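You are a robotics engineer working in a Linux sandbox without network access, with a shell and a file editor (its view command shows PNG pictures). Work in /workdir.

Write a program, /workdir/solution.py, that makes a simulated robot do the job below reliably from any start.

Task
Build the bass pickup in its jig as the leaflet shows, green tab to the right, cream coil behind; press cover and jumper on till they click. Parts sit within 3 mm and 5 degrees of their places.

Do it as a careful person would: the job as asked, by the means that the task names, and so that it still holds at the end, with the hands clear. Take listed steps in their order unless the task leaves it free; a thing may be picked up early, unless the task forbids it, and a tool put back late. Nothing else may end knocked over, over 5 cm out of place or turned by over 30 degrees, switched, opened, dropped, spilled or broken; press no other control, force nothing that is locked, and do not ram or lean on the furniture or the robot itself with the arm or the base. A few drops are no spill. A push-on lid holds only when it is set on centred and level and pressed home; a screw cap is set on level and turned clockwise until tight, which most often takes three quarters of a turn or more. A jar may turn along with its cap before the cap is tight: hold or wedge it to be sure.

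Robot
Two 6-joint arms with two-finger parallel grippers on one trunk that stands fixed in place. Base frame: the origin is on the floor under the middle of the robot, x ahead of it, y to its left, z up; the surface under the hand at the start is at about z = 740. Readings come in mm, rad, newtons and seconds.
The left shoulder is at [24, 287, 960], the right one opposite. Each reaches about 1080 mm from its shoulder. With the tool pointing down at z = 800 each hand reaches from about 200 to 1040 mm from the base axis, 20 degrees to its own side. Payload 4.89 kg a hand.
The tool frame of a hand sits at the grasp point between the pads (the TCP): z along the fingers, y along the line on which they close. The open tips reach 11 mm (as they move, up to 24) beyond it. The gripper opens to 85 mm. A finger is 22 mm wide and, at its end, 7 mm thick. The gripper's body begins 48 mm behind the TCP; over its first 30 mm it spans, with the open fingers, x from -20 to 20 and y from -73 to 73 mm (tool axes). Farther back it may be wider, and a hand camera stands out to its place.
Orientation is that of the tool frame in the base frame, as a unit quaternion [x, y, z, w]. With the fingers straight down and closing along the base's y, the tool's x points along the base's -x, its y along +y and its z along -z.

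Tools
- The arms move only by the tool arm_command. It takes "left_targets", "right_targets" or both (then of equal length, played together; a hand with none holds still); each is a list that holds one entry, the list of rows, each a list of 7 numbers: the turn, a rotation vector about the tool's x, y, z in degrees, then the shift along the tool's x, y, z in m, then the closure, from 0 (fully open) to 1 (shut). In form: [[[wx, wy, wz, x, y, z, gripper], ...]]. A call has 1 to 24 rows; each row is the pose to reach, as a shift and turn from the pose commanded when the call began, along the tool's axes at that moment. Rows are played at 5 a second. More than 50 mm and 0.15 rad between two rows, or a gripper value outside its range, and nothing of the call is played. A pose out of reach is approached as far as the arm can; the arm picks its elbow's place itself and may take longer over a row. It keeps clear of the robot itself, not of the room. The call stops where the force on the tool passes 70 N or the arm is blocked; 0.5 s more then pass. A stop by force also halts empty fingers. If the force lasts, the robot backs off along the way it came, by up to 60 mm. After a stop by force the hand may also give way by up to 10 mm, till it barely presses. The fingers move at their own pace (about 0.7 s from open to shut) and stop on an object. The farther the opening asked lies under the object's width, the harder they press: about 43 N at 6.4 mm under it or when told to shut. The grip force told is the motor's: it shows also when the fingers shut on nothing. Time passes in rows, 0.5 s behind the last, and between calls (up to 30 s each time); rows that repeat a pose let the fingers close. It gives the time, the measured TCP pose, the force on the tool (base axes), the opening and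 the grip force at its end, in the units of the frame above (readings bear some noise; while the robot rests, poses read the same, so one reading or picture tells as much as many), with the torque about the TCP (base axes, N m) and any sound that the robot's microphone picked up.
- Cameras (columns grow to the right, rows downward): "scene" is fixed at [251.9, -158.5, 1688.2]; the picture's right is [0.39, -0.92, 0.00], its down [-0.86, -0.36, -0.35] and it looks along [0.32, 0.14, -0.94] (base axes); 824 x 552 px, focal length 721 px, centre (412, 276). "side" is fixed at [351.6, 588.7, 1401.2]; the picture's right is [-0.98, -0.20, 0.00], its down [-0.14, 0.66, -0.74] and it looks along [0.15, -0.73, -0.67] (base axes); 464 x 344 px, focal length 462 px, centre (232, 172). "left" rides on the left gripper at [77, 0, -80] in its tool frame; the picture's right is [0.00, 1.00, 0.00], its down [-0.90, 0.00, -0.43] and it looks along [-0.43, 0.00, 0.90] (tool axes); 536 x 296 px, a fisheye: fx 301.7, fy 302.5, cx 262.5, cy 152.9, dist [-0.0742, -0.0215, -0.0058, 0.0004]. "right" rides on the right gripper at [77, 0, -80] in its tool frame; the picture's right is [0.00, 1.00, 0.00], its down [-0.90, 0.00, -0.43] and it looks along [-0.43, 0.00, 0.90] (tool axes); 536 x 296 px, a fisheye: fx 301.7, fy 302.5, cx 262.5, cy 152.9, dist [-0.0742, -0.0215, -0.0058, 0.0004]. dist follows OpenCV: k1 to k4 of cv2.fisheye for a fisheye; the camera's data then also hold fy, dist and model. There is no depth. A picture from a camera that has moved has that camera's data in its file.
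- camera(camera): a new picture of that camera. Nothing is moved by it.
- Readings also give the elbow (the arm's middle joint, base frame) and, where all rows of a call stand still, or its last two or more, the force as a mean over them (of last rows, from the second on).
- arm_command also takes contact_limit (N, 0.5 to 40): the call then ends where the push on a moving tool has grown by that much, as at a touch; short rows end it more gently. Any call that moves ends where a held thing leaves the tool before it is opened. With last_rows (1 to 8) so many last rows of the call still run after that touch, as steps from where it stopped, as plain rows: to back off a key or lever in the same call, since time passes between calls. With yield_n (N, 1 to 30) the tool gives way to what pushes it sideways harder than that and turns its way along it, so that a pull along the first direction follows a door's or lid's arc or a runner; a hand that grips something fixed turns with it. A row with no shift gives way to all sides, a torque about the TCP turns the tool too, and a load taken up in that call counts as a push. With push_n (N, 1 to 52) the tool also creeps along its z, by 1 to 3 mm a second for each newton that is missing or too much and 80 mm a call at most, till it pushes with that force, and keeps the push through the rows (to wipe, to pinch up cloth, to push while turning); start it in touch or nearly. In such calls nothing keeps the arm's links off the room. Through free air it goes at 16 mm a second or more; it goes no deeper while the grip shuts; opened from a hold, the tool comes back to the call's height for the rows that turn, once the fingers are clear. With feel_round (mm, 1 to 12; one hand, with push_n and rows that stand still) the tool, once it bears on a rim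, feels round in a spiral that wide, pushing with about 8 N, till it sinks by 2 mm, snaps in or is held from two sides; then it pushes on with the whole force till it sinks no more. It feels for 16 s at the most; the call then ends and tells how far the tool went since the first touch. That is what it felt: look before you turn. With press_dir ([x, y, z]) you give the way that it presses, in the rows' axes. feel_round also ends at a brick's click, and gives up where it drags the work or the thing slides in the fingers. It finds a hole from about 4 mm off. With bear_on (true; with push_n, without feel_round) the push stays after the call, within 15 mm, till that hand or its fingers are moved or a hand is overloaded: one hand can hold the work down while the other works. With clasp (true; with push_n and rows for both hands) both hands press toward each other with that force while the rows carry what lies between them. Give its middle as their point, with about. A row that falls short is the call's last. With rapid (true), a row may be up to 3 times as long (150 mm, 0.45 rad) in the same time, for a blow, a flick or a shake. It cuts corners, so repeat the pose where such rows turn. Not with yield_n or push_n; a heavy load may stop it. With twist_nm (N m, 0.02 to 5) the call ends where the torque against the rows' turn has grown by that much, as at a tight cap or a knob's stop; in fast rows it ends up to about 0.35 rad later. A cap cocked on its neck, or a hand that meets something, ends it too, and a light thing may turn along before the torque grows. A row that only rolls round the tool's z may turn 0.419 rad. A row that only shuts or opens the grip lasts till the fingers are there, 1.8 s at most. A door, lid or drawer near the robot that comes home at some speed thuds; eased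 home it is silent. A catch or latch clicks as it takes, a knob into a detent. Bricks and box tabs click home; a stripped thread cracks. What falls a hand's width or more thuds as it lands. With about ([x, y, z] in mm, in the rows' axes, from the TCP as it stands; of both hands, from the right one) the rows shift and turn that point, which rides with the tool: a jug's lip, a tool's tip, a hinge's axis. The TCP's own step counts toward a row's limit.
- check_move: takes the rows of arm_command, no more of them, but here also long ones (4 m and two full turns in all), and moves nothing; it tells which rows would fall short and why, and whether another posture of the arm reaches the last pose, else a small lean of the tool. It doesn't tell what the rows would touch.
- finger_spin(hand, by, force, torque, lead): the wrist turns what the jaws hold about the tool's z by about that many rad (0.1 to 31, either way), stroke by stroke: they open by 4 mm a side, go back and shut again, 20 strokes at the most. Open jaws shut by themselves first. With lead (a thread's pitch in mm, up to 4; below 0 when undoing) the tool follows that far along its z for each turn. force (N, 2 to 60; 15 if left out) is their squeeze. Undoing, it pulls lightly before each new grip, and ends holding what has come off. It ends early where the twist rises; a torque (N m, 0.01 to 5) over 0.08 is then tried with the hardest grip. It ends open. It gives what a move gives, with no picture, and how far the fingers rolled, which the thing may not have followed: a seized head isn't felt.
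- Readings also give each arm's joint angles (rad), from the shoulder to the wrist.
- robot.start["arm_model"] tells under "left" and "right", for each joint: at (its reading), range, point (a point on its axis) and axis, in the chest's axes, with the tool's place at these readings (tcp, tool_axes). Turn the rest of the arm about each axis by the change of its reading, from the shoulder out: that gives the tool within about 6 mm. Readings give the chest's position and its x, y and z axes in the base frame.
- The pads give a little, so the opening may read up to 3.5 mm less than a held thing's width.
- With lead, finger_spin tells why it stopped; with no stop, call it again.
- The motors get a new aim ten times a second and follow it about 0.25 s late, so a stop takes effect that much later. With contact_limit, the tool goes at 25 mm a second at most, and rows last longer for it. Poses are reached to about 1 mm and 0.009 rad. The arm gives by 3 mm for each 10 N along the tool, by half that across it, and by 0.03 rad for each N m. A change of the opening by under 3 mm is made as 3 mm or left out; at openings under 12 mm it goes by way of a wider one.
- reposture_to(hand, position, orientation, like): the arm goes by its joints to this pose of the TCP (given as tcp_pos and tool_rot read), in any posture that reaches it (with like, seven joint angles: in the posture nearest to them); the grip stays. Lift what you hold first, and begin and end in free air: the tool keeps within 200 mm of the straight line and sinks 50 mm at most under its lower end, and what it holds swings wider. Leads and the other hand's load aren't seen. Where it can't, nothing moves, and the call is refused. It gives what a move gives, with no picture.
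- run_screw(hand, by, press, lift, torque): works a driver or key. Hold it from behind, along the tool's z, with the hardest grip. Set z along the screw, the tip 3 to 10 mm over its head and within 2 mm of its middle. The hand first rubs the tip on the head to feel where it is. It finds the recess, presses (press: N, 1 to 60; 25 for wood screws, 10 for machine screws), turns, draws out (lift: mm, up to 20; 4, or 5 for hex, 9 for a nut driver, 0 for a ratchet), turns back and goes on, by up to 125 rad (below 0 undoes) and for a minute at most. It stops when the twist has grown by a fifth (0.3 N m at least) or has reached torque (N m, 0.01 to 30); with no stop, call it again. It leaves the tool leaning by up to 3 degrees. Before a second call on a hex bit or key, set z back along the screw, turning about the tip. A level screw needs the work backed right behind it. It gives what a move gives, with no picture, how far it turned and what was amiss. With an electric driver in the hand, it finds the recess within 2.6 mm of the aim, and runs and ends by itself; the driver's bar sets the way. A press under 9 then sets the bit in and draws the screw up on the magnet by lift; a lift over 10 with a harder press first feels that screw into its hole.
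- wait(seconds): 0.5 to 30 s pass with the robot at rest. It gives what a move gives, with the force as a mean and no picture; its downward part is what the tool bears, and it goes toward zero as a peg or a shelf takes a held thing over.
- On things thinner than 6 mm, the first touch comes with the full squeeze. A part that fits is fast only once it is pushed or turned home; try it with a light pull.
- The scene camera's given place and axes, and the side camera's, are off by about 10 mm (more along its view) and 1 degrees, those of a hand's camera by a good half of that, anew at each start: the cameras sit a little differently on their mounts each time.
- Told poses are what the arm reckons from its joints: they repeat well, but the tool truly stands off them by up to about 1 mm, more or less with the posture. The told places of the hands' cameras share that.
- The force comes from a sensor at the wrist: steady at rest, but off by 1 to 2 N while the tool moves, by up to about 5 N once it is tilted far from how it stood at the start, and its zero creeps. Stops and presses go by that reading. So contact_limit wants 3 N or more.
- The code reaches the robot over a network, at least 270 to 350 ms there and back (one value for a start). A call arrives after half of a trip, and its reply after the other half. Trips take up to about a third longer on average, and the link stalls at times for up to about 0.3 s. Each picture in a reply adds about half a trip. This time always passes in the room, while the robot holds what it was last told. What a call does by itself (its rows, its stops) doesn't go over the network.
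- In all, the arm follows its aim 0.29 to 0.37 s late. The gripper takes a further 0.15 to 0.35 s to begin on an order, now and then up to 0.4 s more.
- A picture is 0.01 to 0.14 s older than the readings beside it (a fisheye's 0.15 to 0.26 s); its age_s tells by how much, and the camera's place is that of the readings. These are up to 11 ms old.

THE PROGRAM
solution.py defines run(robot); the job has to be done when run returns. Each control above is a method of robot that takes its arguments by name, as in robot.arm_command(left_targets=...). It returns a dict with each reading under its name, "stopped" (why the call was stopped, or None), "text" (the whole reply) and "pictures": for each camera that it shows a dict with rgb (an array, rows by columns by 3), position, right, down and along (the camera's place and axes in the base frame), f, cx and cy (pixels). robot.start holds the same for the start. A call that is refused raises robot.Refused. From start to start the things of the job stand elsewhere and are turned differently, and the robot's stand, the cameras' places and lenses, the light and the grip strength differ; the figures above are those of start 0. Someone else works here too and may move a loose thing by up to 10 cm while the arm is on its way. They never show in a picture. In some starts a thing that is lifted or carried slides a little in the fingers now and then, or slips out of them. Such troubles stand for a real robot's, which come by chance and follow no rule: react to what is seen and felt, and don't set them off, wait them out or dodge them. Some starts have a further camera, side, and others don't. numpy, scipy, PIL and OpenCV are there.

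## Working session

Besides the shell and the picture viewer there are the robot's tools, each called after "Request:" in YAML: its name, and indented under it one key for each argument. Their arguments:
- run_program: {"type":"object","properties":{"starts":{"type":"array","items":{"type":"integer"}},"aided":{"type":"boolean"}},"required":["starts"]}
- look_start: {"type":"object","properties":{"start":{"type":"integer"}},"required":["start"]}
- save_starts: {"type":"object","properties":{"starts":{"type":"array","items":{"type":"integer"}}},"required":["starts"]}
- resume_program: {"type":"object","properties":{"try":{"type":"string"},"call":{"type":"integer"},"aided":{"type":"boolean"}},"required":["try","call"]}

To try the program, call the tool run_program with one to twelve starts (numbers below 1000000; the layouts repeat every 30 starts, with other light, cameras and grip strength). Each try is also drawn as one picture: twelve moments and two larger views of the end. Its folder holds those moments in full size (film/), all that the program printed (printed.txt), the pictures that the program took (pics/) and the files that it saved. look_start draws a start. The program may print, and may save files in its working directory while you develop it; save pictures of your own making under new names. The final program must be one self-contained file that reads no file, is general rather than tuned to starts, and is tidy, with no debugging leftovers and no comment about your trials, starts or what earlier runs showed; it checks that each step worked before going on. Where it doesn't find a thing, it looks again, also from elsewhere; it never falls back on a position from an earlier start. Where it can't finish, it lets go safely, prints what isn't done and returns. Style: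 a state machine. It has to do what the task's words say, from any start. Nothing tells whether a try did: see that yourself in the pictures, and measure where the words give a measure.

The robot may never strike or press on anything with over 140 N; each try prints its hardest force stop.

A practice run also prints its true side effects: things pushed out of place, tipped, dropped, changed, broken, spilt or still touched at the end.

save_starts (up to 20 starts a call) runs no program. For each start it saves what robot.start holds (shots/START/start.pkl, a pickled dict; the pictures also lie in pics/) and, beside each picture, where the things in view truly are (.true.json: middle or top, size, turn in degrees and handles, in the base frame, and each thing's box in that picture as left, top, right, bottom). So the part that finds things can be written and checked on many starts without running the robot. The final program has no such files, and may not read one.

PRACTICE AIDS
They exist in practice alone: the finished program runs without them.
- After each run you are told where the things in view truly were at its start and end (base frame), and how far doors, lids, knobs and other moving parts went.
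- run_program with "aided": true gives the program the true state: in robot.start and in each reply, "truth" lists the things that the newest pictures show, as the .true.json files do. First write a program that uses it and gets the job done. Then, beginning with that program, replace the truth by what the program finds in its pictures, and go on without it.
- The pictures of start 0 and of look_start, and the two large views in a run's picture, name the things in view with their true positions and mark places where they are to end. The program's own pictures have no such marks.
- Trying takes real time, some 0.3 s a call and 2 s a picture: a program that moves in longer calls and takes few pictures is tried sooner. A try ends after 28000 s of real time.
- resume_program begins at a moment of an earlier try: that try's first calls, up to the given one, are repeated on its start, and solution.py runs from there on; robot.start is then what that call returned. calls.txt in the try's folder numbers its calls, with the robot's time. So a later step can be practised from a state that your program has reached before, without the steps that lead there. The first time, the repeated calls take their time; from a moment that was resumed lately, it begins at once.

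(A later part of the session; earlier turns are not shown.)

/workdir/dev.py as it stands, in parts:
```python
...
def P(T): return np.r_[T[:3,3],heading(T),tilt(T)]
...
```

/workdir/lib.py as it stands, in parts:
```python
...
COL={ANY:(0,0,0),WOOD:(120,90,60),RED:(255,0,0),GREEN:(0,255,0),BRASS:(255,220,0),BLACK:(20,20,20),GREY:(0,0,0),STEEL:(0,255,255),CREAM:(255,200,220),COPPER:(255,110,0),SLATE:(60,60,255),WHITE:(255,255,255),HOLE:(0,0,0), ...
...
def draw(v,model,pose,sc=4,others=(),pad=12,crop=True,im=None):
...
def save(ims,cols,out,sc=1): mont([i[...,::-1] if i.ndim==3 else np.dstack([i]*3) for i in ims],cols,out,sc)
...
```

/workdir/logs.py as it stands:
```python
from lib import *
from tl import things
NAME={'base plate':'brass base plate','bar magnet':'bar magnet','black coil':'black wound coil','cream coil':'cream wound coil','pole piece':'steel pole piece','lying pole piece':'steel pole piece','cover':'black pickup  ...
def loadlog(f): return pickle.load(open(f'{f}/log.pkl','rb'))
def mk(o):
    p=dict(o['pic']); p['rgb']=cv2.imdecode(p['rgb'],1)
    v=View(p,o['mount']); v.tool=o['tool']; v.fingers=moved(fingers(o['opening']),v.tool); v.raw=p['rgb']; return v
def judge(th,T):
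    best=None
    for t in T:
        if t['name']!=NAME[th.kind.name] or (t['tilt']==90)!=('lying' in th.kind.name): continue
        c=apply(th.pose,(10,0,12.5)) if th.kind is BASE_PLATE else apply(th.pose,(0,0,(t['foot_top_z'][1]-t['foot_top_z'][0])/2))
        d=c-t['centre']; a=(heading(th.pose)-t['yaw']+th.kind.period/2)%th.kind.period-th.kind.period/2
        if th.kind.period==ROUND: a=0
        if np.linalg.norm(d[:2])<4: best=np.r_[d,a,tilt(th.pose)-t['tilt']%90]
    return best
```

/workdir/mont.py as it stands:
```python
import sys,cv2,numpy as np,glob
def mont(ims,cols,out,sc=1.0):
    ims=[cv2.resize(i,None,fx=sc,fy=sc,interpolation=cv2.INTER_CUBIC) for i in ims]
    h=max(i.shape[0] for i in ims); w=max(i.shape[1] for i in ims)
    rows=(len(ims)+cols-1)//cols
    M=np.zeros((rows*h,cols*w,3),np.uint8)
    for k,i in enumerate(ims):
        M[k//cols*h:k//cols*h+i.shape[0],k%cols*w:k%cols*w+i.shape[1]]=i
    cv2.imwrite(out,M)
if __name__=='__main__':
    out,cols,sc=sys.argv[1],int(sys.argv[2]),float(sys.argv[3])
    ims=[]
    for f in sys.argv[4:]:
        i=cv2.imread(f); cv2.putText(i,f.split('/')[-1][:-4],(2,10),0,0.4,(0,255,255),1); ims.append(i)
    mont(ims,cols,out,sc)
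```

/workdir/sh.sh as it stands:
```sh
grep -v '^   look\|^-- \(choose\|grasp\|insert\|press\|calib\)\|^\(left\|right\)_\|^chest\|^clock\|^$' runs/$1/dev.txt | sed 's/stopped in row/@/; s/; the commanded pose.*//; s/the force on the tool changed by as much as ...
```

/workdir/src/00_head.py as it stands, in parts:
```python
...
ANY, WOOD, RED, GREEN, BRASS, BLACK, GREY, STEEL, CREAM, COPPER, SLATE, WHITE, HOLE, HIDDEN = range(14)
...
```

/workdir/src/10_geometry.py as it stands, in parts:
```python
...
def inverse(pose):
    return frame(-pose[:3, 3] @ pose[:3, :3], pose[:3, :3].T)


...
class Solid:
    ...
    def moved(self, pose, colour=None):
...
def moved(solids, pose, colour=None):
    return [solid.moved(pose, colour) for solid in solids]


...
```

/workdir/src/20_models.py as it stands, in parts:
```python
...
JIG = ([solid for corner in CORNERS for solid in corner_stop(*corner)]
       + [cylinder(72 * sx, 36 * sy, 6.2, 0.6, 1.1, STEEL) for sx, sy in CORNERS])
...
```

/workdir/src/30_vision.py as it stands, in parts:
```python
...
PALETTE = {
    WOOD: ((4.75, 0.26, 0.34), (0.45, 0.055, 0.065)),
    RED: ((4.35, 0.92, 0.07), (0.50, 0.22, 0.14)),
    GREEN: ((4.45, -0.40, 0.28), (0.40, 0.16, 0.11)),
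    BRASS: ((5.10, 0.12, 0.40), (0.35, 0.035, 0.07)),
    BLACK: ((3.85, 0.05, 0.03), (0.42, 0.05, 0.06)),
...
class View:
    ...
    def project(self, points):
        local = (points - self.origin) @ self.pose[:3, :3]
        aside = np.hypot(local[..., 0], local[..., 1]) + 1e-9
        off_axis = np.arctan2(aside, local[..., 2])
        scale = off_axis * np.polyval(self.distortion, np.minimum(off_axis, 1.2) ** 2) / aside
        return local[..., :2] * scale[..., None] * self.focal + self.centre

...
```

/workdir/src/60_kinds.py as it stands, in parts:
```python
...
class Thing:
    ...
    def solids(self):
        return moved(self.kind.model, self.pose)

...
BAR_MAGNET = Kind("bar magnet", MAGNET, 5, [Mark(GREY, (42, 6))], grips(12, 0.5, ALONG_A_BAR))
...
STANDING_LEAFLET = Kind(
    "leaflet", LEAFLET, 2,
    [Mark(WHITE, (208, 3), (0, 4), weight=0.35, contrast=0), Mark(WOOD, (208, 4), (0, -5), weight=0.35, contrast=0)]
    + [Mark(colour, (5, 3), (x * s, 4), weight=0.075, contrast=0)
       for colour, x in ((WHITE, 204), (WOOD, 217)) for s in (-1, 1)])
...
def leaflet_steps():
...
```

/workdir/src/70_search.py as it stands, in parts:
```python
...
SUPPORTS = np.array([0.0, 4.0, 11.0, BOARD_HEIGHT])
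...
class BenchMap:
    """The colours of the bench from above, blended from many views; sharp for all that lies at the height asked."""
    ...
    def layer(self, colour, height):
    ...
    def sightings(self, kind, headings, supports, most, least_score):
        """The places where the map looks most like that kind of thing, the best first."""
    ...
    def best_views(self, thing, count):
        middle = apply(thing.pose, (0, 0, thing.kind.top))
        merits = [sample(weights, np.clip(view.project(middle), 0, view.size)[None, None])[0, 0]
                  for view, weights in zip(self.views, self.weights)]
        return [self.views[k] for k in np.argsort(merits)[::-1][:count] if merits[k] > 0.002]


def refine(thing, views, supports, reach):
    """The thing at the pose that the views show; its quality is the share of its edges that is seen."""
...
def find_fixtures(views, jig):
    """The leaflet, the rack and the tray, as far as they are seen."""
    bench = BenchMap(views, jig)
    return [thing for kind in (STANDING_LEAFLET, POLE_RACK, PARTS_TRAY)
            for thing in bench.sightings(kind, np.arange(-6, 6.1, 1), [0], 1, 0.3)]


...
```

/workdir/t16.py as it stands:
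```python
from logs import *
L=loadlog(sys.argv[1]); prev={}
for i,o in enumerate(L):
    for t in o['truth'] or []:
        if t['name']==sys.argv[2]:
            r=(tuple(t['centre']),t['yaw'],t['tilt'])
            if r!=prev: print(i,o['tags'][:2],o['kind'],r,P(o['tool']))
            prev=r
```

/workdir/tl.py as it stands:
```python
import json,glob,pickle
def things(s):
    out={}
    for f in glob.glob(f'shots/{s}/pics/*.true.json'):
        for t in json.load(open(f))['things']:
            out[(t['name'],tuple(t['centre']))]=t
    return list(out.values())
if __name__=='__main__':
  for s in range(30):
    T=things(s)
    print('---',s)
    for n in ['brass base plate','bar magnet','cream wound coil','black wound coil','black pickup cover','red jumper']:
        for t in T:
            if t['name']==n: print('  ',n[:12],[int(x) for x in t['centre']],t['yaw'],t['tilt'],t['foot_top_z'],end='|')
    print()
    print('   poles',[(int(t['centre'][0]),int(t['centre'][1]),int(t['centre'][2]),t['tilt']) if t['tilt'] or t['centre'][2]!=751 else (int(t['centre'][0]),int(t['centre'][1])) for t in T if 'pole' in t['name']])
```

```bash
cd /workdir && sh sh.sh 018_start20 150 | grep -A45 "approach cover" | head -60
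```

```text
-- approach cover left call 341 t 744
refine cover [ 0.49 -0.1  -0.19  0.    0.01 -0.08] 0.92
grip 49.90
-- line_up cover left call 348 t 760
_hold [ 0.62 -0.05  0.03  0.17 -0.25 -0.19] 0.68
_hold [-0.01  0.04  0.02  0.11 -0.01  0.1 ] 0.66
stack [ 0.49 -0.31  0.01  0.    0.   -0.03] 0.38
down 3.82 [-0.2   0.35 -3.82  0.05 -0.12 -0.17] [-0.2  0.4  1.7] @ 13 (left hand): F
felt 3.42 [ 0.1  -0.15 -3.42 -0.03 -0.2   0.8 ] [ 0.6 -3.4  6.2] None
felt 3.32 [ 0.31  1.65 -3.33  0.94 -0.2   0.32] [-0.4 -0.4  1.5] @ 6 (left hand): it sank and bears again, or is held from two sides
Setback: the cover does not go onto its seat
-- recover cover left call 357 t 798
-- approach cover left call 362 t 809
refine cover [ 1.8   0.95  5.08  0.   -0.01 -0.14] 0.57
grip 49.90
-- line_up cover left call 369 t 821
_hold [ 1.09 -0.11  0.22  0.01 -0.13  0.24] 0.35
Setback: the cover has slid in the fingers
-- recover cover left call 371 t 0
-- approach cover left call 376 t 835
refine cover [ 0.    0.5   5.04 -0.   -0.01 -0.44] 0.55
grip 49.90
-- line_up cover left call 383 t 847
_hold [ 0.89  0.01  0.21  0.12 -0.3   0.03] 0.33
Setback: the cover has slid in the fingers
-- recover cover left call 385 t 0
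-- approach cover left call 390 t 861
refine cover [ 0.13  0.24  5.09  0.   -0.01  0.04] 0.56
grip 49.90
-- line_up cover left call 397 t 874
_hold [ 0.82 -0.01  0.18  0.1  -0.26  0.23] 0.33
Setback: the cover has slid in the fingers
-- recover cover left call 399 t 0
-- approach cover left call 404 t 888
refine cover [ 0.07  0.32  4.95 -0.   -0.01 -0.35] 0.54
grip 49.90
-- line_up cover left call 411 t 901
_hold [ 0.74 -0.    0.15  0.05 -0.3   0.32] 0.34
Setback: the cover has slid in the fingers
-- recover cover left call 413 t 0
-- approach cover left call 418 t 915
refine cover [ 0.4  -0.08  4.41  0.   -0.01 -0.19] 0.53
grip 49.90
-- line_up cover left call 425 t 928
_hold [-2.52 -1.14 -0.26 -0.1  -0.24  1.43] 0.34
Setback: the cover has slid in the fingers
-- recover cover left call 427 t 0
-- approach cover left call 432 t 941
refine cover [ 2.01  0.22  4.74  0.   -0.01 -0.6 ] 0.57
grip 49.90
-- line_up cover left call 439 t 953
_hold [ 1.42 -0.16  0.13  0.11 -0.26  0.67] 0.33
Setback: the cover has slid in the fingers
-- recover cover left call 441 t 0
-- approach cover left call 446 t 967
refine cover [-0.08  0.18  5.02  0.   -0.01 -0.4 ] 0.54
grip 49.90
-- line_up cover left call 453 t 980
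_hold [ 1.14 -0.09  0.19  0.06 -0.3   0.53] 0.35
Setback: the cover has slid in the fingers
```

```bash
cd /workdir && sh sh.sh 018_start20 150 | grep -B0 -A100 "approach black coil" | grep -v "^refine\|^grip\|^_hold\|line_up" | head -56
```

```text
-- approach black coil right call 106 t 250
stack [ 0.06 -0.43  0.03 -0.   -0.    0.63] 0.68
down 0.23 [-0.41 -0.28 -0.23 -0.05 -0.24 -0.01] [-2.1 -0.3  3.7] None
touch  0.09 [0.4 0.  0.8] False
-- approach cream coil right call 126 t 289
stack [-0.06 -0.08  0.14 -0.   -0.    0.39] 0.79
down -0.26 [-0.26 -0.16 -6.74  0.05 -0.02 -0.03] [-0.7  0.4  1.4] None
touch  0.09 [0.5 0.7 1. ] False
-- approach pole piece right call 146 t 326
stack [ 0.04  0.09  0.02 -0.    0.    0.42] 0.77
down 10.97 [  0.09  -0.08 -16.47  -0.     0.11  -0.11] [0.3 0.6 0.9] @ 5 (right hand): F
felt 9.87 [ -0.41   0.02 -15.37   0.4    0.36   1.02] [ 0.4 -0.7  7.8] None
felt 1.77 [-0.61  1.13 -7.27  0.42 -2.4   0.7 ] [0.2 0.7 1.7] @ 6 (right hand): it sank and bears again, or is held from two sides
Setback: the pole piece does not go onto its seat
-- recover pole piece right call 162 t 380
-- approach pole piece right call 167 t 391
stack [-0.34 -0.74  0.01  0.    0.    0.29] 0.18
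down -0.00 [-0.12  0.18 -5.5   0.1   0.03 -0.05] [0.  0.  0.4] None
touch  -0.32 [-0.8  0.   1.2] False
-- approach pole piece right call 187 t 429
stack [-0.29  0.24  0.01 -0.    0.   -0.19] 0.26
down 0.01 [-0.01  0.16 -5.51  0.03  0.28 -0.05] [0.3 0.8 0.3] None
touch  -0.11 [-0.3  0.8  0.6] False
-- approach pole piece left call 208 t 475
stack [-0.22 -0.14 -0.    0.   -0.    0.06] 0.08
down -0.29 [-0.19 -0.29 -5.21  0.18  0.3  -0.06] [ 0.2 -0.3  0.5] None
touch  -0.01 [-0.3  0.4  0.8] False
-- approach pole piece left call 228 t 513
stack [ 0.62 -0.29  0.01  0.    0.    0.01] 0.13
down -0.18 [ 0.52 -0.58 -5.32 -0.07 -0.1   0.1 ] [0.2 0.2 0.2] None
touch  -0.20 [0.1 0.3 1.3] False
-- approach pole piece left call 248 t 550
stack [ 0.51 -0.71  0.06 -0.   -0.    0.06] 0.71
down -0.07 [ 0.09 -0.18 -5.43  0.25  0.06 -0.  ] [ 0.1 -0.1  0.2] None
touch  -0.23 [-0.1  0.5  0.9] False
-- approach pole piece left call 268 t 590
stack [ 0.43 -0.73  0.08  0.   -0.    0.  ] 0.68
down 0.22 [-0.09  0.17 -5.72  0.02  0.14 -0.06] [0.5 0.1 0.1] None
touch  -0.52 [0.4 0.2 1.1] False
-- approach pole piece left call 288 t 627
stack [ 0.62 -0.84  0.02  0.   -0.    0.03] 0.64
down 0.47 [ 0.14 -0.05 -5.97  0.18  0.3  -0.11] [0.  0.  0.2] None
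touch  -0.21 [-0.3  0.8  1.3] False
-- approach pole piece right call 309 t 673
-- move_aside pole piece right call 316 t 691
Detour there is no room to grip the pole piece
-- approach pole piece right call 320 t 702
```

```bash
cd /workdir && cat > t24.py <<'E'
from logs import *
# usage: run look-indices... ; shows raw pictures enlarged
L=loadlog('runs/'+sys.argv[1]); ims=[]
for k in sys.argv[2:]:
    o=L[int(k)]; v=mk(o); ims.append(cv2.resize((255*(v.raw/255)**0.8).astype(np.uint8),None,fx=1.35,fy=1.35,interpolation=cv2.INTER_CUBIC))
save(ims,2,'v/a.png')
E
grep -A8 "line_up cover" runs/018_start20/dev.txt | grep look | head -4; python t16.py runs/018_start20 "black wound coil" | cut -c1-120
```

```text
   look 82
   look 83
   look 86
   look 87
0 ['calibrate', 'g'] None ((593.0, -122.0, 746.0), -73.0, 0) [554.29  30.15 971.79 179.99 179.9 ]
36 ['line_up', 'g'] black coil ((575.0, 60.0, 805.0), -90.0, 0) [575.5   59.23 827.12 -89.63 179.73]
37 ['line_up', 'g'] black coil ((575.0, 59.0, 791.0), -90.0, 0) [575.26  58.26 812.51 -89.94 179.76]
38 ['approach', 'g'] cream coil ((574.0, 60.0, 768.0), -89.0, 0) [540.52 -96.14 846.9  -94.31 179.67]
42 ['approach', 'g'] pole piece ((574.0, 60.0, 768.0), -90.0, 0) [658.99  14.73 847.36 -75.21 179.9 ]
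46 ['approach', 'g'] pole piece ((486.0, -30.0, 746.0), -89.0, 0) [461.34  42.55 847.05 -60.15 179.71]
78 ['line_up', 'g'] pole piece ((486.0, -29.0, 746.0), -89.0, 0) [596.55  31.54 830.79 -89.85 179.92]
87 ['approach', 'g'] cover ((487.0, -30.0, 746.0), -89.0, 0) [484.1  -49.06 847.1   89.68 179.71]
93 ['approach', 'g'] cover ((487.0, -31.0, 746.0), -89.0, 0) [484.34 -48.7  847.03  89.82 179.87]
98 ['line_up', 'g'] cover ((488.0, -31.0, 746.0), -88.0, 0) [584.97  60.3  826.06  89.72 179.84]
99 ['approach', 'g'] cover ((488.0, -32.0, 746.0), -88.0, 0) [484.91 -49.42 846.98  89.73 179.84]
```

```bash
cd /workdir && grep -m1 -A22 "approach pole" runs/018_start20/dev.txt | cut -c1-170; cat > t25.py <<'E'
from logs import *
# run, look idx...: draws hold model + assembly
L=loadlog('runs/'+sys.argv[1]); ims=[]; K={k.name:k for k in list(globals().values()) if isinstance(k,Kind)}
for k in sys.argv[2:]:
    o=L[int(k)]; v=mk(o); m=K[o['kind']].model; pose=v.tool@o['hold']
    steps=leaflet_steps()[:o['built']]; A=[s for st in steps for s in moved(st.kind.model,st.seat)] or JIG
    im=draw(v,m,pose,sc=4,crop=False); im=draw(v,A,o['jig'],sc=4,others=moved(m,pose,HIDDEN),crop=False,im=im)
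    c=(v.project(pose[:3,3])*4).astype(int); x0=int(np.clip(c[0]-360,0,im.shape[1]-720)); y0=int(np.clip(c[1]-260,0,im.shape[0]-640))
    ims.append(im[y0:y0+640,x0:x0+720])
    nm=NAME[o['kind']] if o['kind'] in NAME else 'red jumper'
    print(k,P(v.tool),P(pose),[(t['centre'],t['yaw'],t['tilt']) for t in o['truth'] or [] if t['name']==nm and np.linalg.norm(np.subtract(t['centre'],pose[:3,3]))<40])
save(ims,2,'v/a.png')
E
python t25.py 018_start20 44 45
```

```text
-- approach pole piece right call 146 t 326
   look 42
   look 43
refine pole piece [ 0.24  0.58  0.19  0.   -0.    0.  ] 0.98
-- grasp pole piece right call 150 t 0
grip 9.60
-- line_up pole piece right call 153 t 340
   look 44
_hold [ 0.29 -0.23  0.    0.04  0.    0.  ] 0.90
   look 45
_hold [-0.05 -0.14  0.    0.03 -0.   -0.  ] 0.92
stack [ 0.04  0.09  0.02 -0.    0.    0.42] 0.77
-- insert pole piece right call 157 t 0
down 10.97 [  0.09  -0.08 -16.47  -0.     0.11  -0.11] [0.3 0.6 0.9] stopped in row 5 (right hand): the force on the tool changed by as much as was asked; the commanded p
felt 9.87 [ -0.41   0.02 -15.37   0.4    0.36   1.02] [ 0.4 -0.7  7.8] None
felt 1.77 [-0.61  1.13 -7.27  0.42 -2.4   0.7 ] [0.2 0.7 1.7] stopped in row 6 (right hand): it sank and bears again, or is held from two sides; the commanded pose is now
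Setback: the pole piece does not go onto its seat
-- recover pole piece right call 162 t 380
-- choose pole piece right call 167 t 391
-- approach pole piece right call 167 t 391
   look 46
   look 47
refine pole piece [-1.25  1.26  0.05  0.02  0.02  0.  ] 0.46
44 [574.29  87.9  830.78 -89.73 179.7 ] [574.38  88.2  794.19  90.27   0.3 ] [([574.0, 88.0, 805.0], -172.0, 1)]
45 [574.43  87.8  817.08 -89.74 179.71] [574.76  88.38 780.49  90.26   0.27] [([574.0, 88.0, 791.0], -172.0, 1)]
```

View /workdir/v/a.png

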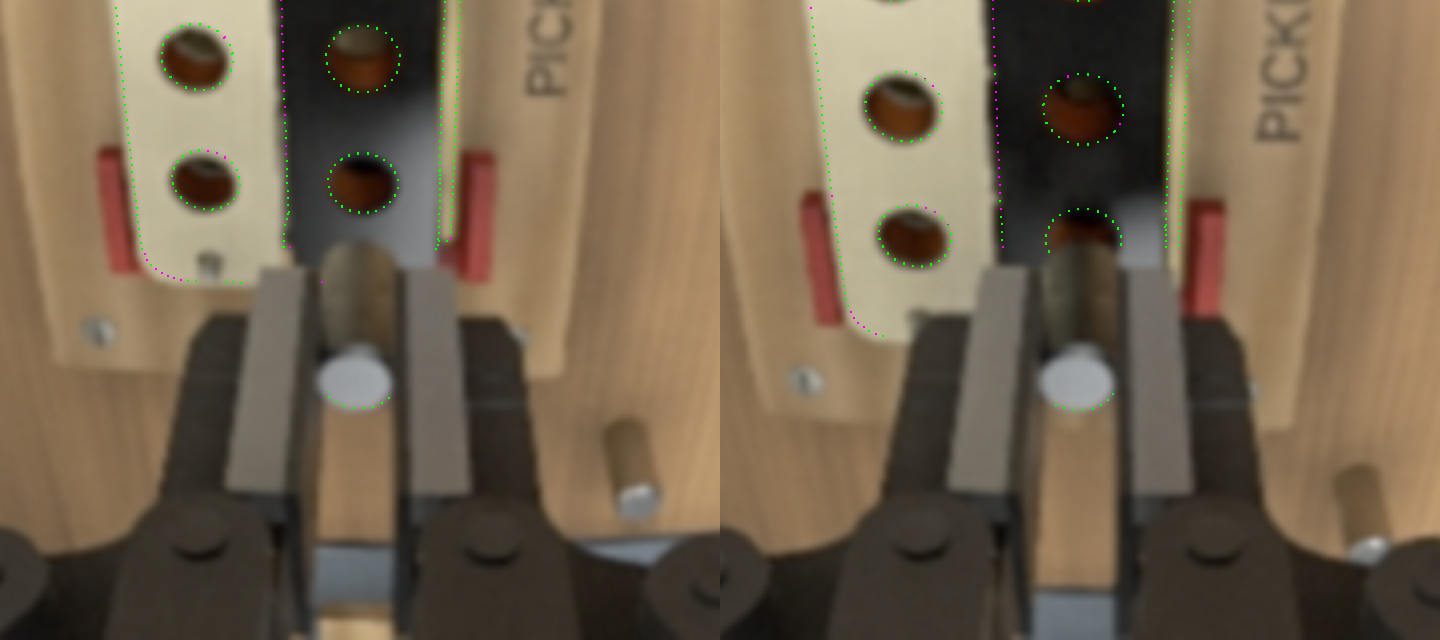

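```bash
cd /workdir && cat > st.py <<'E'
import sys,glob,re,collections
n=collections.Counter()
for f in sorted(sum((glob.glob(f'runs/{p}*/dev.txt') for p in sys.argv[1:]),[])):
    T=[l.rstrip() for l in open(f)]
    for i,l in enumerate(T):
        if l.startswith('-- insert'):
            kind=l[10:l.index(' call')].rsplit(' ',1); n[kind[0]]+=1
            j=i+1
            while j<len(T) and not T[j].startswith(('-- choose','-- recover','-- take','-- finish')): j+=1
            B=T[i+1:j]
            if any(b.startswith(('felt','Setback')) for b in B) or T[j].startswith('-- take'):
                sh=lambda b: re.sub(r' +',' ',re.sub(r'stopped in row \d+ \(\w+ hand\): (the force.*)?|; the comm.*|\] \[.*?\]','',b))[:64].replace('it sank and bears again, or','SANK')
                print(f[5:-8],*kind,'|',' | '.join(sh(b) for b in B if b.startswith(('down','felt','touch','Setback'))))
print(n)
E
python st.py 015 016 018
```

```text
015_start11 bar magnet left | down 1.55 [ 0.03 -0.34 -1.55 0.26 0.29 -0.04 [-0.22, -0.05, -0.0 | felt -0.95 [-1.39 1.06 0.94 1.32 -1.08 -0.19 it sank and bears a | touch -0.20 [-0.1 0. 0.6] False
015_start11 pole piece right | down 11.21 [ 0.57 0.42 -16.71 -0.07 -0.33 -0.14 [0.05, -0.04, 0. | felt -1.29 [ 0.47 0.33 -4.21 -0.07 0.15 -0.22 it sank and bears  | touch 0.10 [-0.3 -0.2 0.6] False
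015_start11 pole piece left | down 10.53 [ -0.07 0.69 -16.03 -0.07 -0.22 -0. [-0.04, 0.04, 0.0 | felt -0.77 [-0.47 1.19 -4.73 0.25 0.1 -0. it sank and bears agai | touch -0.11 [0.3 0.3 1.3] False
015_start25 bar magnet left | down 3.48 [ 0.29 -0.06 -3.48 -0.08 0.24 0.14 [0.01, 0.06, 0.01]  | felt 0.18 [ 0.98 -0.06 -0.18 -0.57 -1.87 1.11 it sank and bears  | touch -0.01 [0. 0. 0.1] False
015_start26 bar magnet left | down 3.39 [ 0.23 -0.27 -3.39 -0.25 0.12 0.1 [0.1, 0.13, 0.01]  | felt -0.01 [-1.39 -0.66 -0. -0.33 0.04 -0.3 None | touch -0.22 [ 0.2 -0.1 0.1] False
015_start26 cover left | down 19.10 [ -0.31 0.32 -19.1 0.04 0.65 0.03 [0.11, 0.01, 0.01]  | felt 6.50 [ 0.27 -0.47 -6.49 -0.04 -0.41 0.19 it sank and bears  | felt 3.50 [ 1.73 0.93 -3.48 0.69 -0.98 0.04 it sank and bears ag | Setback: the cover does not go onto its seat
015_start26 jumper left | down 6.55 [-0.02 1.1 -6.55 -0.08 0.17 -0.02 [-0.04, 0.08, 0.02]  | felt 0.95 [-1.82 -0.1 -0.95 -0.08 -0.15 -0.18 it sank and bears  | touch 1.05 [ 0. -0.8 2. ] False
016_start0 pole piece right | down 11.34 [ -0.05 0.7 -16.84 0.05 0.08 0.2 [-0.05, -0.08, 0.01] | felt -0.76 [-0.14 -1.49 -4.74 -0.03 0. -0.28 it sank and bears a | touch 0.07 [-0.5 0.6 1.5] False
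016_start0 pole piece right | down 11.59 [ -0.02 -0.48 -17.09 0.24 0.09 0.01 [-0.1, -0.07, 0.0 | felt -0.71 [ 0.38 1.52 -4.79 0.4 0.09 0.01 it sank and bears aga | touch -0.02 [-0.8 -0.2 0.9] False
016_start1 bar magnet left | down 3.93 [ 0.05 0.28 -3.93 -0.02 0.17 0.05 [-0.01, 0.09, 0.0]  | felt -0.37 [-0.26 0.78 0.37 0.06 0.08 0.13 it sank and bears aga | touch 0.10 [ 0.8 -0.7 0.4] False
016_start1 pole piece right | down 10.16 [ 0.08 -0.02 -15.66 -0.08 -0.06 0.02 [-0.03, 0.12, 0. | felt -0.84 [ 0.88 2.08 -4.66 0.81 0.02 -1.04 None | touch 0.09 [0.4 0.3 0.6] False
016_start1 pole piece left | down 11.49 [ -0.14 0.39 -16.99 0.22 -0.09 -0.25 [0.12, 0.03, 0.0 | felt -1.11 [-0.74 -0.01 -4.39 -0.03 -0.01 -0.25 it sank and bear | touch -0.19 [ 0.5 -0.2 0.3] False
016_start1 cover right | down 5.17 [-0.37 -0.34 -5.17 -0.06 0.25 0.14 [-0.06, 0.19, -0.01 | felt 1.57 [ 0.66 -0.83 -1.58 -0.22 -0.56 -0.59 None | touch 0.60 [0.9 0.3 0.3] False
016_start1 jumper right | down 6.81 [ 0.09 -0.79 -6.81 -0.01 -0.02 -0.07 [-0.01, 0.09, 0.0 | felt 1.01 [ 0.38 1.11 -1.01 0.72 -0.91 -0.55 it sank and bears a | touch 1.30 [0.5 0.4 1.2] False
016_start17 bar magnet left | down 3.73 [ 0.45 -0.52 -3.72 0.32 0.51 0.29 [-0.13, 0.07, 0.03]  | felt -0.17 [-1.97 -0.43 0.16 -0.09 1.08 1.1 None | touch -0.11 [0.7 0. 1.6] False
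016_start17 cover left | down 4.63 [ 0.14 0.47 -4.63 0.22 -0.44 0.11 [-0.09, 0.03, 0.04]  | felt 1.53 [-0.97 1.18 -1.54 1.03 0.36 -0.21 it sank and bears ag | touch 0.71 [ 0.1 -0.3 1.4] False
016_start17 jumper left | down 6.87 [ 0.02 -0.04 -6.87 0.01 0.08 0.21 [-0.03, -0.01, 0.07] | felt 0.87 [-0.79 -0.84 -0.87 -0.31 -0.4 0.13 it sank and bears a | touch 1.06 [ 0.2 -0.2 1.9] False
016_start2 bar magnet left | down 4.02 [ 0.12 0.16 -4.02 0.13 0.18 -0.34 [-0.06, 0.07, 0.03]  | felt -0.28 [ 0.52 -1.14 0.28 -0.03 -2.41 -0.1 it sank and bears  | touch 0.08 [ 0.2 -0.1 0.8] False
016_start2 cover left | down 3.81 [ 0.27 0.98 -3.82 -0.07 -0.22 0.17 [0.07, 0.02, 0.02]  | felt 0.81 [-0.45 1.09 -0.82 -0.15 -0.3 0.17 None | touch 0.80 [-1.1 -0.4 0.7] False
016_start24 bar magnet left | down 4.98 [ 0.22 0.72 -4.98 -0.17 0.28 -0.15 [0.0, -0.04, 0.01]  | felt -0.82 [-0.5 -1.2 0.81 0.32 0.28 -0.15 it sank and bears aga | touch -0.10 [0. 0.7 0.1] False
016_start24 jumper left | down 6.61 [ 0.51 -0.38 -6.61 -0.34 -0.03 -0.17 [-0.11, -0.03, 0. | felt 1.11 [-1.69 -0.19 -1.11 -0.01 0.13 -0.17 it sank and bears  | touch 1.11 [-0.5 1.4 0.1] False
016_start4 pole piece right | down 13.22 [ -0.47 -0.28 -18.72 -0.16 0.03 -0.1 [-0.02, 0.15, -0 | felt 11.22 [ -0.37 0.32 -16.72 0.08 -0.21 1.04 None | felt -1.68 [ 2.94 0.82 -3.82 -0.24 -0.37 0.23 it sank and bears  | touch -0.44 [ 0.8 -0.3 1.1] False
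016_start6 bar magnet left | down 1.99 [-0.21 0.16 -1.99 0.03 0.6 0.12 [0.22, -0.04, 0.06] No | felt -0.21 [ 0.48 0.56 0.22 0.52 -3.61 -0.44 it sank and bears a | touch -0.20 [0.2 0.3 1.1] False
016_start6 pole piece right | down 11.08 [ -0.14 -0.25 -16.58 -0.33 0.02 0.09 [-0.04, 0.04, 0. | felt 9.58 [ 0.46 -0.25 -15.08 -0.49 -0.14 0.74 None | felt 2.08 [ 3.46 -0.25 -7.58 -0.41 0.26 0.09 it sank and bears a | Setback: the pole piece does not go onto its seat
016_start6 jumper left | down 6.73 [ 0.02 -0.82 -6.73 0.08 0.04 -0.29 [-0.03, 0.04, 0.02] | felt 1.03 [-2.19 -0.73 -1.03 -0.32 0.29 -0.04 it sank and bears  | touch 0.91 [0.6 0.6 0.4] False
018_start14 bar magnet left | down 3.56 [ 0.06 0.37 -3.56 -0.02 0.09 -0.1  | felt -0.74 [ 0.94 -1.13 0.74 -0.67 -0.23 -0.26 None | touch -0.12 [-0.2 0.1 1. ] False
018_start14 pole piece right | down 11.35 [ 0.38 0.07 -16.85 0.09 0.4 -0.08  | felt -0.75 [-0.42 -0.43 -4.75 0.17 -0. 0.08 it sank and bears ag | touch 0.10 [-0.6 -0.2 0.2] False
018_start15 bar magnet left | down 1.83 [-0.2 0.05 -1.83 0.08 -0.04 0.01  | felt 0.23 [ 0.9 -0.45 -0.23 0.57 -0.85 2.77 it sank and bears ag | touch 3.39 [-0.3 0. 0.7] False
018_start15 pole piece left | down 10.90 [ 0.09 0.2 -16.4 0.15 0.14 -0.01  | felt 9.50 [ -0.01 0.1 -15. 0.07 0.06 1.12 None | felt 2.10 [-3.52 0.49 -7.6 -0.01 -0.67 0.31 it sank and bears ag | Setback: the pole piece does not go onto its seat
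018_start18 bar magnet left | down 2.20 [ 0.43 0.39 -2.2 -0.2 0.07 0.01  | felt 4.50 [-0.49 -1.2 -4.5 0.13 -0.1 -0.15 the held thing left t | felt 4.10 [ 4.4 -2.24 -4.11 0.13 -0.1 -0.15 None | Setback: the bar magnet does not go onto its seat
018_start20 bar magnet left | down 3.35 [ 0.31 0.32 -3.35 -0.15 0.61 0.16  | felt -0.25 [-0.91 -0.37 0.25 0.1 -1.42 -1.46 None | touch -0.22 [ 0.4 -0.1 1.5] False
018_start20 pole piece right | down 10.97 [ 0.09 -0.08 -16.47 -0. 0.11 -0.11  | felt 9.87 [ -0.41 0.02 -15.37 0.4 0.36 1.02 None | felt 1.77 [-0.61 1.13 -7.27 0.42 -2.4 0.7 it sank and bears agai | Setback: the pole piece does not go onto its seat
018_start20 cover left | down 3.82 [-0.2 0.35 -3.82 0.05 -0.12 -0.17  | felt 3.42 [ 0.1 -0.15 -3.42 -0.03 -0.2 0.8 None | felt 3.32 [ 0.31 1.65 -3.33 0.94 -0.2 0.32 it sank and bears aga | Setback: the cover does not go onto its seat
018_start21 bar magnet left | down 3.95 [ 0.14 0.02 -3.95 -0.1 0.03 -0.  | felt -0.85 [ 0.01 1.02 0.85 0.4 -1.91 0.65 None | touch -0.20 [-0.1 -0.6 0.5] False
018_start22 bar magnet left | down 3.66 [ 0.54 -0.23 -3.66 -0.16 -0.1 -0.16  | felt -1.04 [-2.28 0.71 1.04 -0.08 0.15 1.05 None | touch 0.00 [-0.1 0.3 1.4] False
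018_start22 pole piece right | down 11.05 [ 0.1 -0.05 -16.55 -0.09 0.02 0.1  | felt 4.75 [ 2. -0.14 -10.25 -0.34 0.59 0.1 it sank and bears aga | felt -0.75 [ 1. -0.06 -4.75 -0.67 0.75 0.26 it sank and bears ag | touch -0.21 [ 0.1 -0.7 1.2] False
018_start22 jumper right | down 6.67 [ 0.21 -0.23 -6.67 0.19 -0.04 -0.06  | felt 0.97 [-0.8 -0.83 -0.97 -0.14 -0.2 -0.06 it sank and bears a | touch 1.07 [ 0.2 -0.2 1.1] False
018_start4 bar magnet left | down 2.07 [ 0.13 -0.09 -2.07 -0. 0.39 0.07  | felt -0.63 [ 0.73 1.31 0.64 0.48 -1.39 0.32 it sank and bears ag | touch -0.20 [-0.3 0.2 1.6] False
018_start4 pole piece right | down 11.66 [ 0.89 -0.11 -17.16 0.09 -0.09 -0.01  | felt -0.64 [-2.01 -1.02 -4.86 0.01 -0.01 -0.01 it sank and bears | touch -0.02 [1. 0.4 1.1] False
018_start5 pole piece right | down 11.20 [ -0.23 0.33 -16.7 -0.19 -0.01 -0.25  | felt -1.20 [-1.33 -1.07 -4.3 0.05 -0.09 -0.25 it sank and bears  | touch -0.50 [0.5 0.5 0.8] False
018_start5 jumper left | down 6.60 [ 0.19 0.13 -6.6 0.01 -0.49 0.09  | felt 0.90 [-1.41 -0.67 -0.9 -0.07 0.08 0.09 it sank and bears ag | touch 1.31 [-0.1 0.3 1.7] False
018_start7 jumper left | down 6.79 [ 0.62 0.2 -6.79 0.02 -0.26 -0.06  | felt -0.11 [-0.67 0.1 0.11 -0.14 -0.26 1.08 it sank and bears ag | touch -0.21 [-0.5 0.3 1.4] True
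Counter({'pole piece': 202, 'bar magnet': 28, 'base plate': 27, 'black coil': 25, 'cream coil': 25, 'cover': 24, 'jumper': 20})
```

```bash
cd /workdir && for s in 9 13 14; do echo == $s; sh sh.sh 018_start$s 130 | grep -A3 "approach bar" | grep -v "^--.*line_up\|^_hold\|^--$"; done; cat > t26.py <<'E'
from logs import *
import lib
rows=[]
for f in sorted(glob.glob('runs/01[068]*')):
    try: L=loadlog(f)
    except Exception: continue
    S=[o for o in L if 'survey' in o['tags']][:12]
    if len(S)<12: continue
    s=int(f.split('start')[1]); V=[mk(o) for o in S]; J=S[-1]['jig']; F=find_fixtures(V,J)
    hidden=[x for t in F if t.kind is STANDING_LEAFLET for x in t.solids()]+moved(JIG,J)
    B=BenchMap(V,J,hidden); T=things(s%30); out=[]
    for c in B.sightings(BAR_MAGNET,np.arange(0,180,7.5),SUPPORTS,7,0.3):
        r=refine(c,B.best_views(c,4),B.bench[2,3]+SUPPORTS,6); e=judge(r,T)
        near=[t['name'].split()[-1][:4] for t in T if np.linalg.norm(np.subtract(t['centre'],r.pose[:3,3])[:2])<25 and 'pole' not in t['name']]
        if r.quality*c.quality>0.15: out.append(f"{'*' if e is not None else ''}{c.quality:.2f}x{r.quality:.2f}"+('' if e is not None else f"{near or ''}{P(inverse(J)@r.pose)[:4].round().astype(int)}"))
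    print(f[5:],*out,flush=True)
E
python t26.py | sed 's/  */ /g; s/\[ /[/g'
```

```text
== 9
-- approach bar magnet right call 83 t 182
refine bar magnet [ 0.    1.61  0.19 -0.    0.    0.18] 0.33
Setback: the bar magnet is not at its place
-- recover bar magnet right call 87 t 0
-- approach bar magnet left call 113 t 0
refine bar magnet [-1.06 -0.06  2.45 -0.   -0.    0.22] 0.50
grip 0.00
Setback: the bar magnet is not between the fingers
-- approach bar magnet left call 148 t 320
refine bar magnet [ 0.02 -0.03 -0.16 -0.   -0.    0.21] 0.50
grip 11.70
== 13
-- approach bar magnet right call 84 t 180
refine bar magnet [ 0.03  3.87 -0.82 -0.   -0.   -0.18] 0.37
grip 0.00
Setback: the bar magnet is not between the fingers
-- approach bar magnet left call 118 t 0
refine bar magnet [ 0.19 -3.17 -1.55 -0.   -0.    0.46] 0.59
grip 0.00
Setback: the bar magnet is not between the fingers
-- approach bar magnet left call 153 t 321
refine bar magnet [ 0.05  0.09 -0.35 -0.   -0.   -0.25] 0.58
grip 11.60
== 14
-- approach bar magnet left call 82 t 166
refine bar magnet [-2.29  3.66 -4.    0.    0.   -7.02] 0.05
Setback: the bar magnet is not at its place
-- recover bar magnet left call 86 t 0
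-- approach bar magnet right call 112 t 0
refine bar magnet [ 5.51  1.24  0.   -0.    0.   -1.  ] 0.23
Setback: the bar magnet is not at its place
-- recover bar magnet right call 116 t 0
-- approach bar magnet left call 142 t 0
refine bar magnet [ 0.34 -0.29 -0.03  0.   -0.    0.01] 0.66
grip 11.60
010_start17 *0.61x0.63 0.47x0.36['cove'][-252 138 0 87] 0.44x0.43[284 -239 0 0] 0.43x0.53[-143 -239 0 0] 0.42x0.53[-205 -239 0 0] 0.42x0.44[-181 -239 0 0]
010_start19 *0.61x0.54 0.49x0.43['cove'][-159 31 11 0] 0.47x0.51[-206 -238 0 0] 0.46x0.43[-182 -238 0 0] 0.46x0.46['cove'][-160 71 0 0] 0.45x0.51[285 -239 0 0]
010_start25 *0.63x0.58 0.51x0.40['cove'][-194 43 4 171] 0.49x0.49['cove'][-203 83 0 171] 0.44x0.39[282 -238 0 0] 0.44x0.46[230 -238 0 0] 0.43x0.43[207 -240 -3 0]
010_start26 *0.62x0.62 0.60x0.43[-217 -240 0 0] 0.50x0.44['cove'][-206 32 8 11] 0.49x0.46['cove'][-211 71 0 11] 0.49x0.38[-192 -238 4 0] 0.46x0.42[282 -239 0 0] 0.46x0.38[-227 28 8 11]
010_start27 *0.63x0.57 0.51x0.40['cove'][-199 38 3 176] 0.48x0.45['cove'][-182 74 0 176] 0.46x0.48[229 -238 0 0] 0.45x0.40[204 -241 -6 0] 0.44x0.34['magn'][-164 -94 -3 0]
010_start28 *0.52x0.53 0.50x0.44['cove'][-174 41 6 7] 0.49x0.47['cove'][-191 77 0 7] 0.46x0.34[-196 38 7 7] 0.45x0.37[-165 79 2 7] 0.41x0.42[284 -237 3 0] 0.41x0.43[-239 -240 0 0]
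010_start29 *0.62x0.55 0.52x0.36['cove'][-156 41 4 -1] 0.49x0.49['cove'][-170 79 0 -1] 0.44x0.45[284 -237 6 0] 0.44x0.38[-143 79 0 -1]
010_start4 *0.65x0.56 0.53x0.45['cove'][-174 50 3 -1] 0.50x0.47['cove'][-188 88 0 -1] 0.48x0.34[-200 50 4 -1] 0.46x0.40[286 -237 4 0] 0.46x0.38[-162 87 0 -1] 0.45x0.34[-201 -240 0 0]
016_start0 *0.62x0.60 0.53x0.61[214 -242 0 0] 0.51x0.56[-203 -253 0 19] 0.50x0.51[187 -243 0 0] 0.47x0.79[-230 -262 -14 19] 0.46x0.43['cove'][-161 25 5 160] 0.46x0.47['cove'][-133 56 0 160]
016_start1 *0.57x0.67 0.54x0.54[178 -243 0 0] 0.54x0.51[81 -243 -3 0] 0.53x0.51[205 -243 0 0] 0.53x0.51[108 -243 0 0] 0.51x0.42[136 -243 0 0] 0.51x0.44[57 -244 -10 -1]
016_start10 *0.60x0.67 0.49x0.48['cove'][-149 88 0 2] 0.48x0.42['cove'][-165 49 6 2] 0.45x0.50[208 -243 0 0] 0.44x0.53[182 -243 0 0] 0.43x0.38[-174 87 0 3]
016_start11 *0.54x0.59 0.51x0.30['cove'][-257 82 -14 91] 0.46x0.35['cove'][-257 106 -14 91] 0.46x0.51[176 -243 0 0] 0.44x0.57[147 -243 0 0] 0.44x0.46[199 -243 0 0] 0.42x0.49[118 -244 -10 0]
016_start13 0.53x0.51[180 -244 -3 0] 0.52x0.59[152 -244 -3 0] *0.50x0.56 0.47x0.51[124 -245 -14 0] 0.47x0.48[-61 -245 -10 0] 0.47x0.52[103 -246 -14 0] 0.47x0.48[203 -243 0 0]
016_start17 *0.55x0.63 0.51x0.53[205 -243 -3 0] 0.49x0.50[230 -243 0 0] 0.49x0.37['cove'][-252 138 0 87] 0.48x0.47[177 -244 0 0] 0.47x0.67[-199 -252 -10 19] 0.43x0.49[42 -244 0 0]
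016_start19 *0.55x0.59 0.53x0.53[216 -244 0 0] 0.52x0.44[182 -245 -3 0] 0.47x0.41['cove'][-158 31 8 1] 0.47x0.45['cove'][-160 70 0 1] 0.45x0.45[155 -243 -3 0] 0.43x0.39[-68 -246 -14 0]
016_start2 0.63x0.54[-98 -246 -14 0] *0.62x0.58 0.59x0.28[-131 -248 -14 11] 0.58x0.39[-73 -246 -14 0] 0.54x0.47[276 -242 0 0] 0.53x0.46[75 -244 -3 0] 0.52x0.52[50 -245 -10 0]
016_start24 *0.59x0.60 0.55x0.49[247 -243 0 -180] 0.51x0.41['cove'][-215 44 5 -2] 0.48x0.48['cove'][-229 82 0 -2] 0.46x0.41[153 -244 -3 0] 0.46x0.37[278 -243 0 0]
016_start4 *0.63x0.59 0.54x0.50[121 -247 -21 0] 0.54x0.51[94 -247 -22 0] 0.51x0.44[66 -246 -14 0] 0.50x0.43['cove'][-174 50 4 -1] 0.50x0.50[144 -247 -24 0] 0.50x0.48['cove'][-189 88 0 -1]
016_start6 *0.56x0.63 0.54x0.51[180 -244 0 0] 0.49x0.47['cove'][-205 46 4 0] 0.49x0.47[-77 -246 -16 0] 0.49x0.51[101 -245 -10 0] 0.48x0.52[70 -245 -10 0] 0.48x0.37[-44 -246 -14 0]
016_start8 *0.59x0.57 0.55x0.64[-194 -251 -3 18] 0.52x0.51[205 -244 0 0] 0.50x0.47[227 -244 0 0] 0.49x0.32['cove'][-182 36 9 -3] 0.49x0.41[178 -244 -3 0] 0.47x0.41['cove'][-193 78 0 -3]
018_start10 *0.60x0.69 0.49x0.46['cove'][-149 88 0 2] 0.48x0.43['cove'][-164 49 5 2] 0.45x0.52[190 -243 0 0] 0.44x0.52[166 -243 0 0] 0.42x0.37['cove'][-173 87 0 3] 0.42x0.49[99 -244 -7 0]
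018_start13 0.55x0.56[188 -243 0 0] 0.53x0.56[161 -244 -6 0] *0.51x0.57 0.48x0.51[131 -244 -5 0] 0.48x0.48[213 -243 0 0] 0.47x0.52[106 -245 -10 0] 0.46x0.52[81 -246 -14 0]
018_start14 *0.58x0.63 0.58x0.54[-202 -252 0 18] 0.54x0.48[220 -242 0 0] 0.53x0.71[-225 -260 -10 19] 0.53x0.45[195 -243 -7 1] 0.52x0.41['cove'][-179 44 8 166] 0.49x0.47['cove'][-155 79 0 166]
018_start15 *0.65x0.58 0.49x0.43['cove'][-188 33 5 169] 0.48x0.50[178 -243 -3 0] 0.47x0.48['cove'][-165 67 0 169] 0.47x0.55[149 -243 0 0] 0.45x0.40['magn'][-164 -104 -14 2] 0.45x0.36[-163 28 5 168]
018_start18 *0.56x0.66 0.52x0.50[160 -245 -6 0] 0.52x0.43['cove'][-187 35 9 -1] 0.51x0.49[195 -244 0 0] 0.47x0.45['cove'][-203 75 0 -1] 0.46x0.35[-213 35 9 -1] 0.45x0.40[133 -245 -10 0]
018_start20 *0.51x0.69 0.50x0.47['cove'][-211 83 0 171] 0.49x0.38['cove'][-202 42 7 171] 0.45x0.50[177 -241 6 1] 0.44x0.44[203 -241 0 1]
018_start21 *0.60x0.63 0.54x0.57[204 -243 0 0] 0.52x0.50[178 -243 0 0] 0.50x0.48['cove'][-257 -155 0 91] 0.48x0.37['cove'][-218 -170 -3 91] 0.48x0.49[228 -243 0 0] 0.45x0.42[150 -243 0 0]
018_start22 *0.52x0.59 0.51x0.50[185 -243 0 0] 0.51x0.56[214 -243 0 1] 0.49x0.34['cove'][-208 37 11 0] 0.47x0.43['cove'][-206 78 0 0] 0.45x0.44[157 -243 0 0]
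018_start4 *0.62x0.60 0.52x0.50[122 -246 -20 0] 0.52x0.51[97 -247 -21 0] 0.50x0.44[67 -246 -14 0] 0.50x0.41['cove'][-174 50 3 -1] 0.49x0.45['cove'][-188 87 0 -1] 0.47x0.44[-59 -246 -14 0]
018_start5 *0.60x0.71 0.58x0.45[87 -246 -8 0] 0.57x0.43[66 -245 -5 0] 0.56x0.45[-60 -246 -10 1] 0.56x0.37[-86 -245 -8 -1] 0.55x0.47[245 -244 0 0] 0.55x0.40[110 -246 -14 0]
018_start7 *0.51x0.50 0.49x0.33['cove'][-191 48 3 1] 0.48x0.38['cove'][-177 85 0 1] 0.47x0.39[204 -241 2 0] 0.47x0.40[179 -242 0 0] 0.42x0.42[151 -243 0 0]
018_start9 0.57x0.51[81 -245 -14 0] 0.56x0.51[57 -245 -14 0] 0.56x0.47[-96 -246 -14 1] 0.54x0.45[-73 -246 -14 1] 0.53x0.51[241 -242 0 0] *0.53x0.54 0.52x0.40[112 -245 -14 0]
```

```bash
cd /workdir && cat > t27.py <<'E'
from logs import *
ims=[]
for f in sys.argv[1:]:
    L=loadlog('runs/'+f); S=[o for o in L if 'survey' in o['tags']][:12]
    V=[mk(o) for o in S]; J=S[-1]['jig']; F=find_fixtures(V,J)
    hidden=[x for t in F if t.kind is STANDING_LEAFLET for x in t.solids()]+moved(JIG,J)
    B=BenchMap(V,J,hidden)
    im=sum(B.layer(c,0)[...,None]*np.float32(COL[c]) for c in PALETTE).astype(np.uint8)
    cs,_=cv2.findContours(B.area,cv2.RETR_LIST,cv2.CHAIN_APPROX_NONE); cv2.drawContours(im,cs,-1,(255,0,255),1)
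    ims.append(cv2.resize(im[::-1],None,fx=1.6,fy=1.6))
save(ims,2,'v/a.png')
E
python t27.py 018_start9 018_start14 018_start13 016_start0
```

```text
(no output)
```

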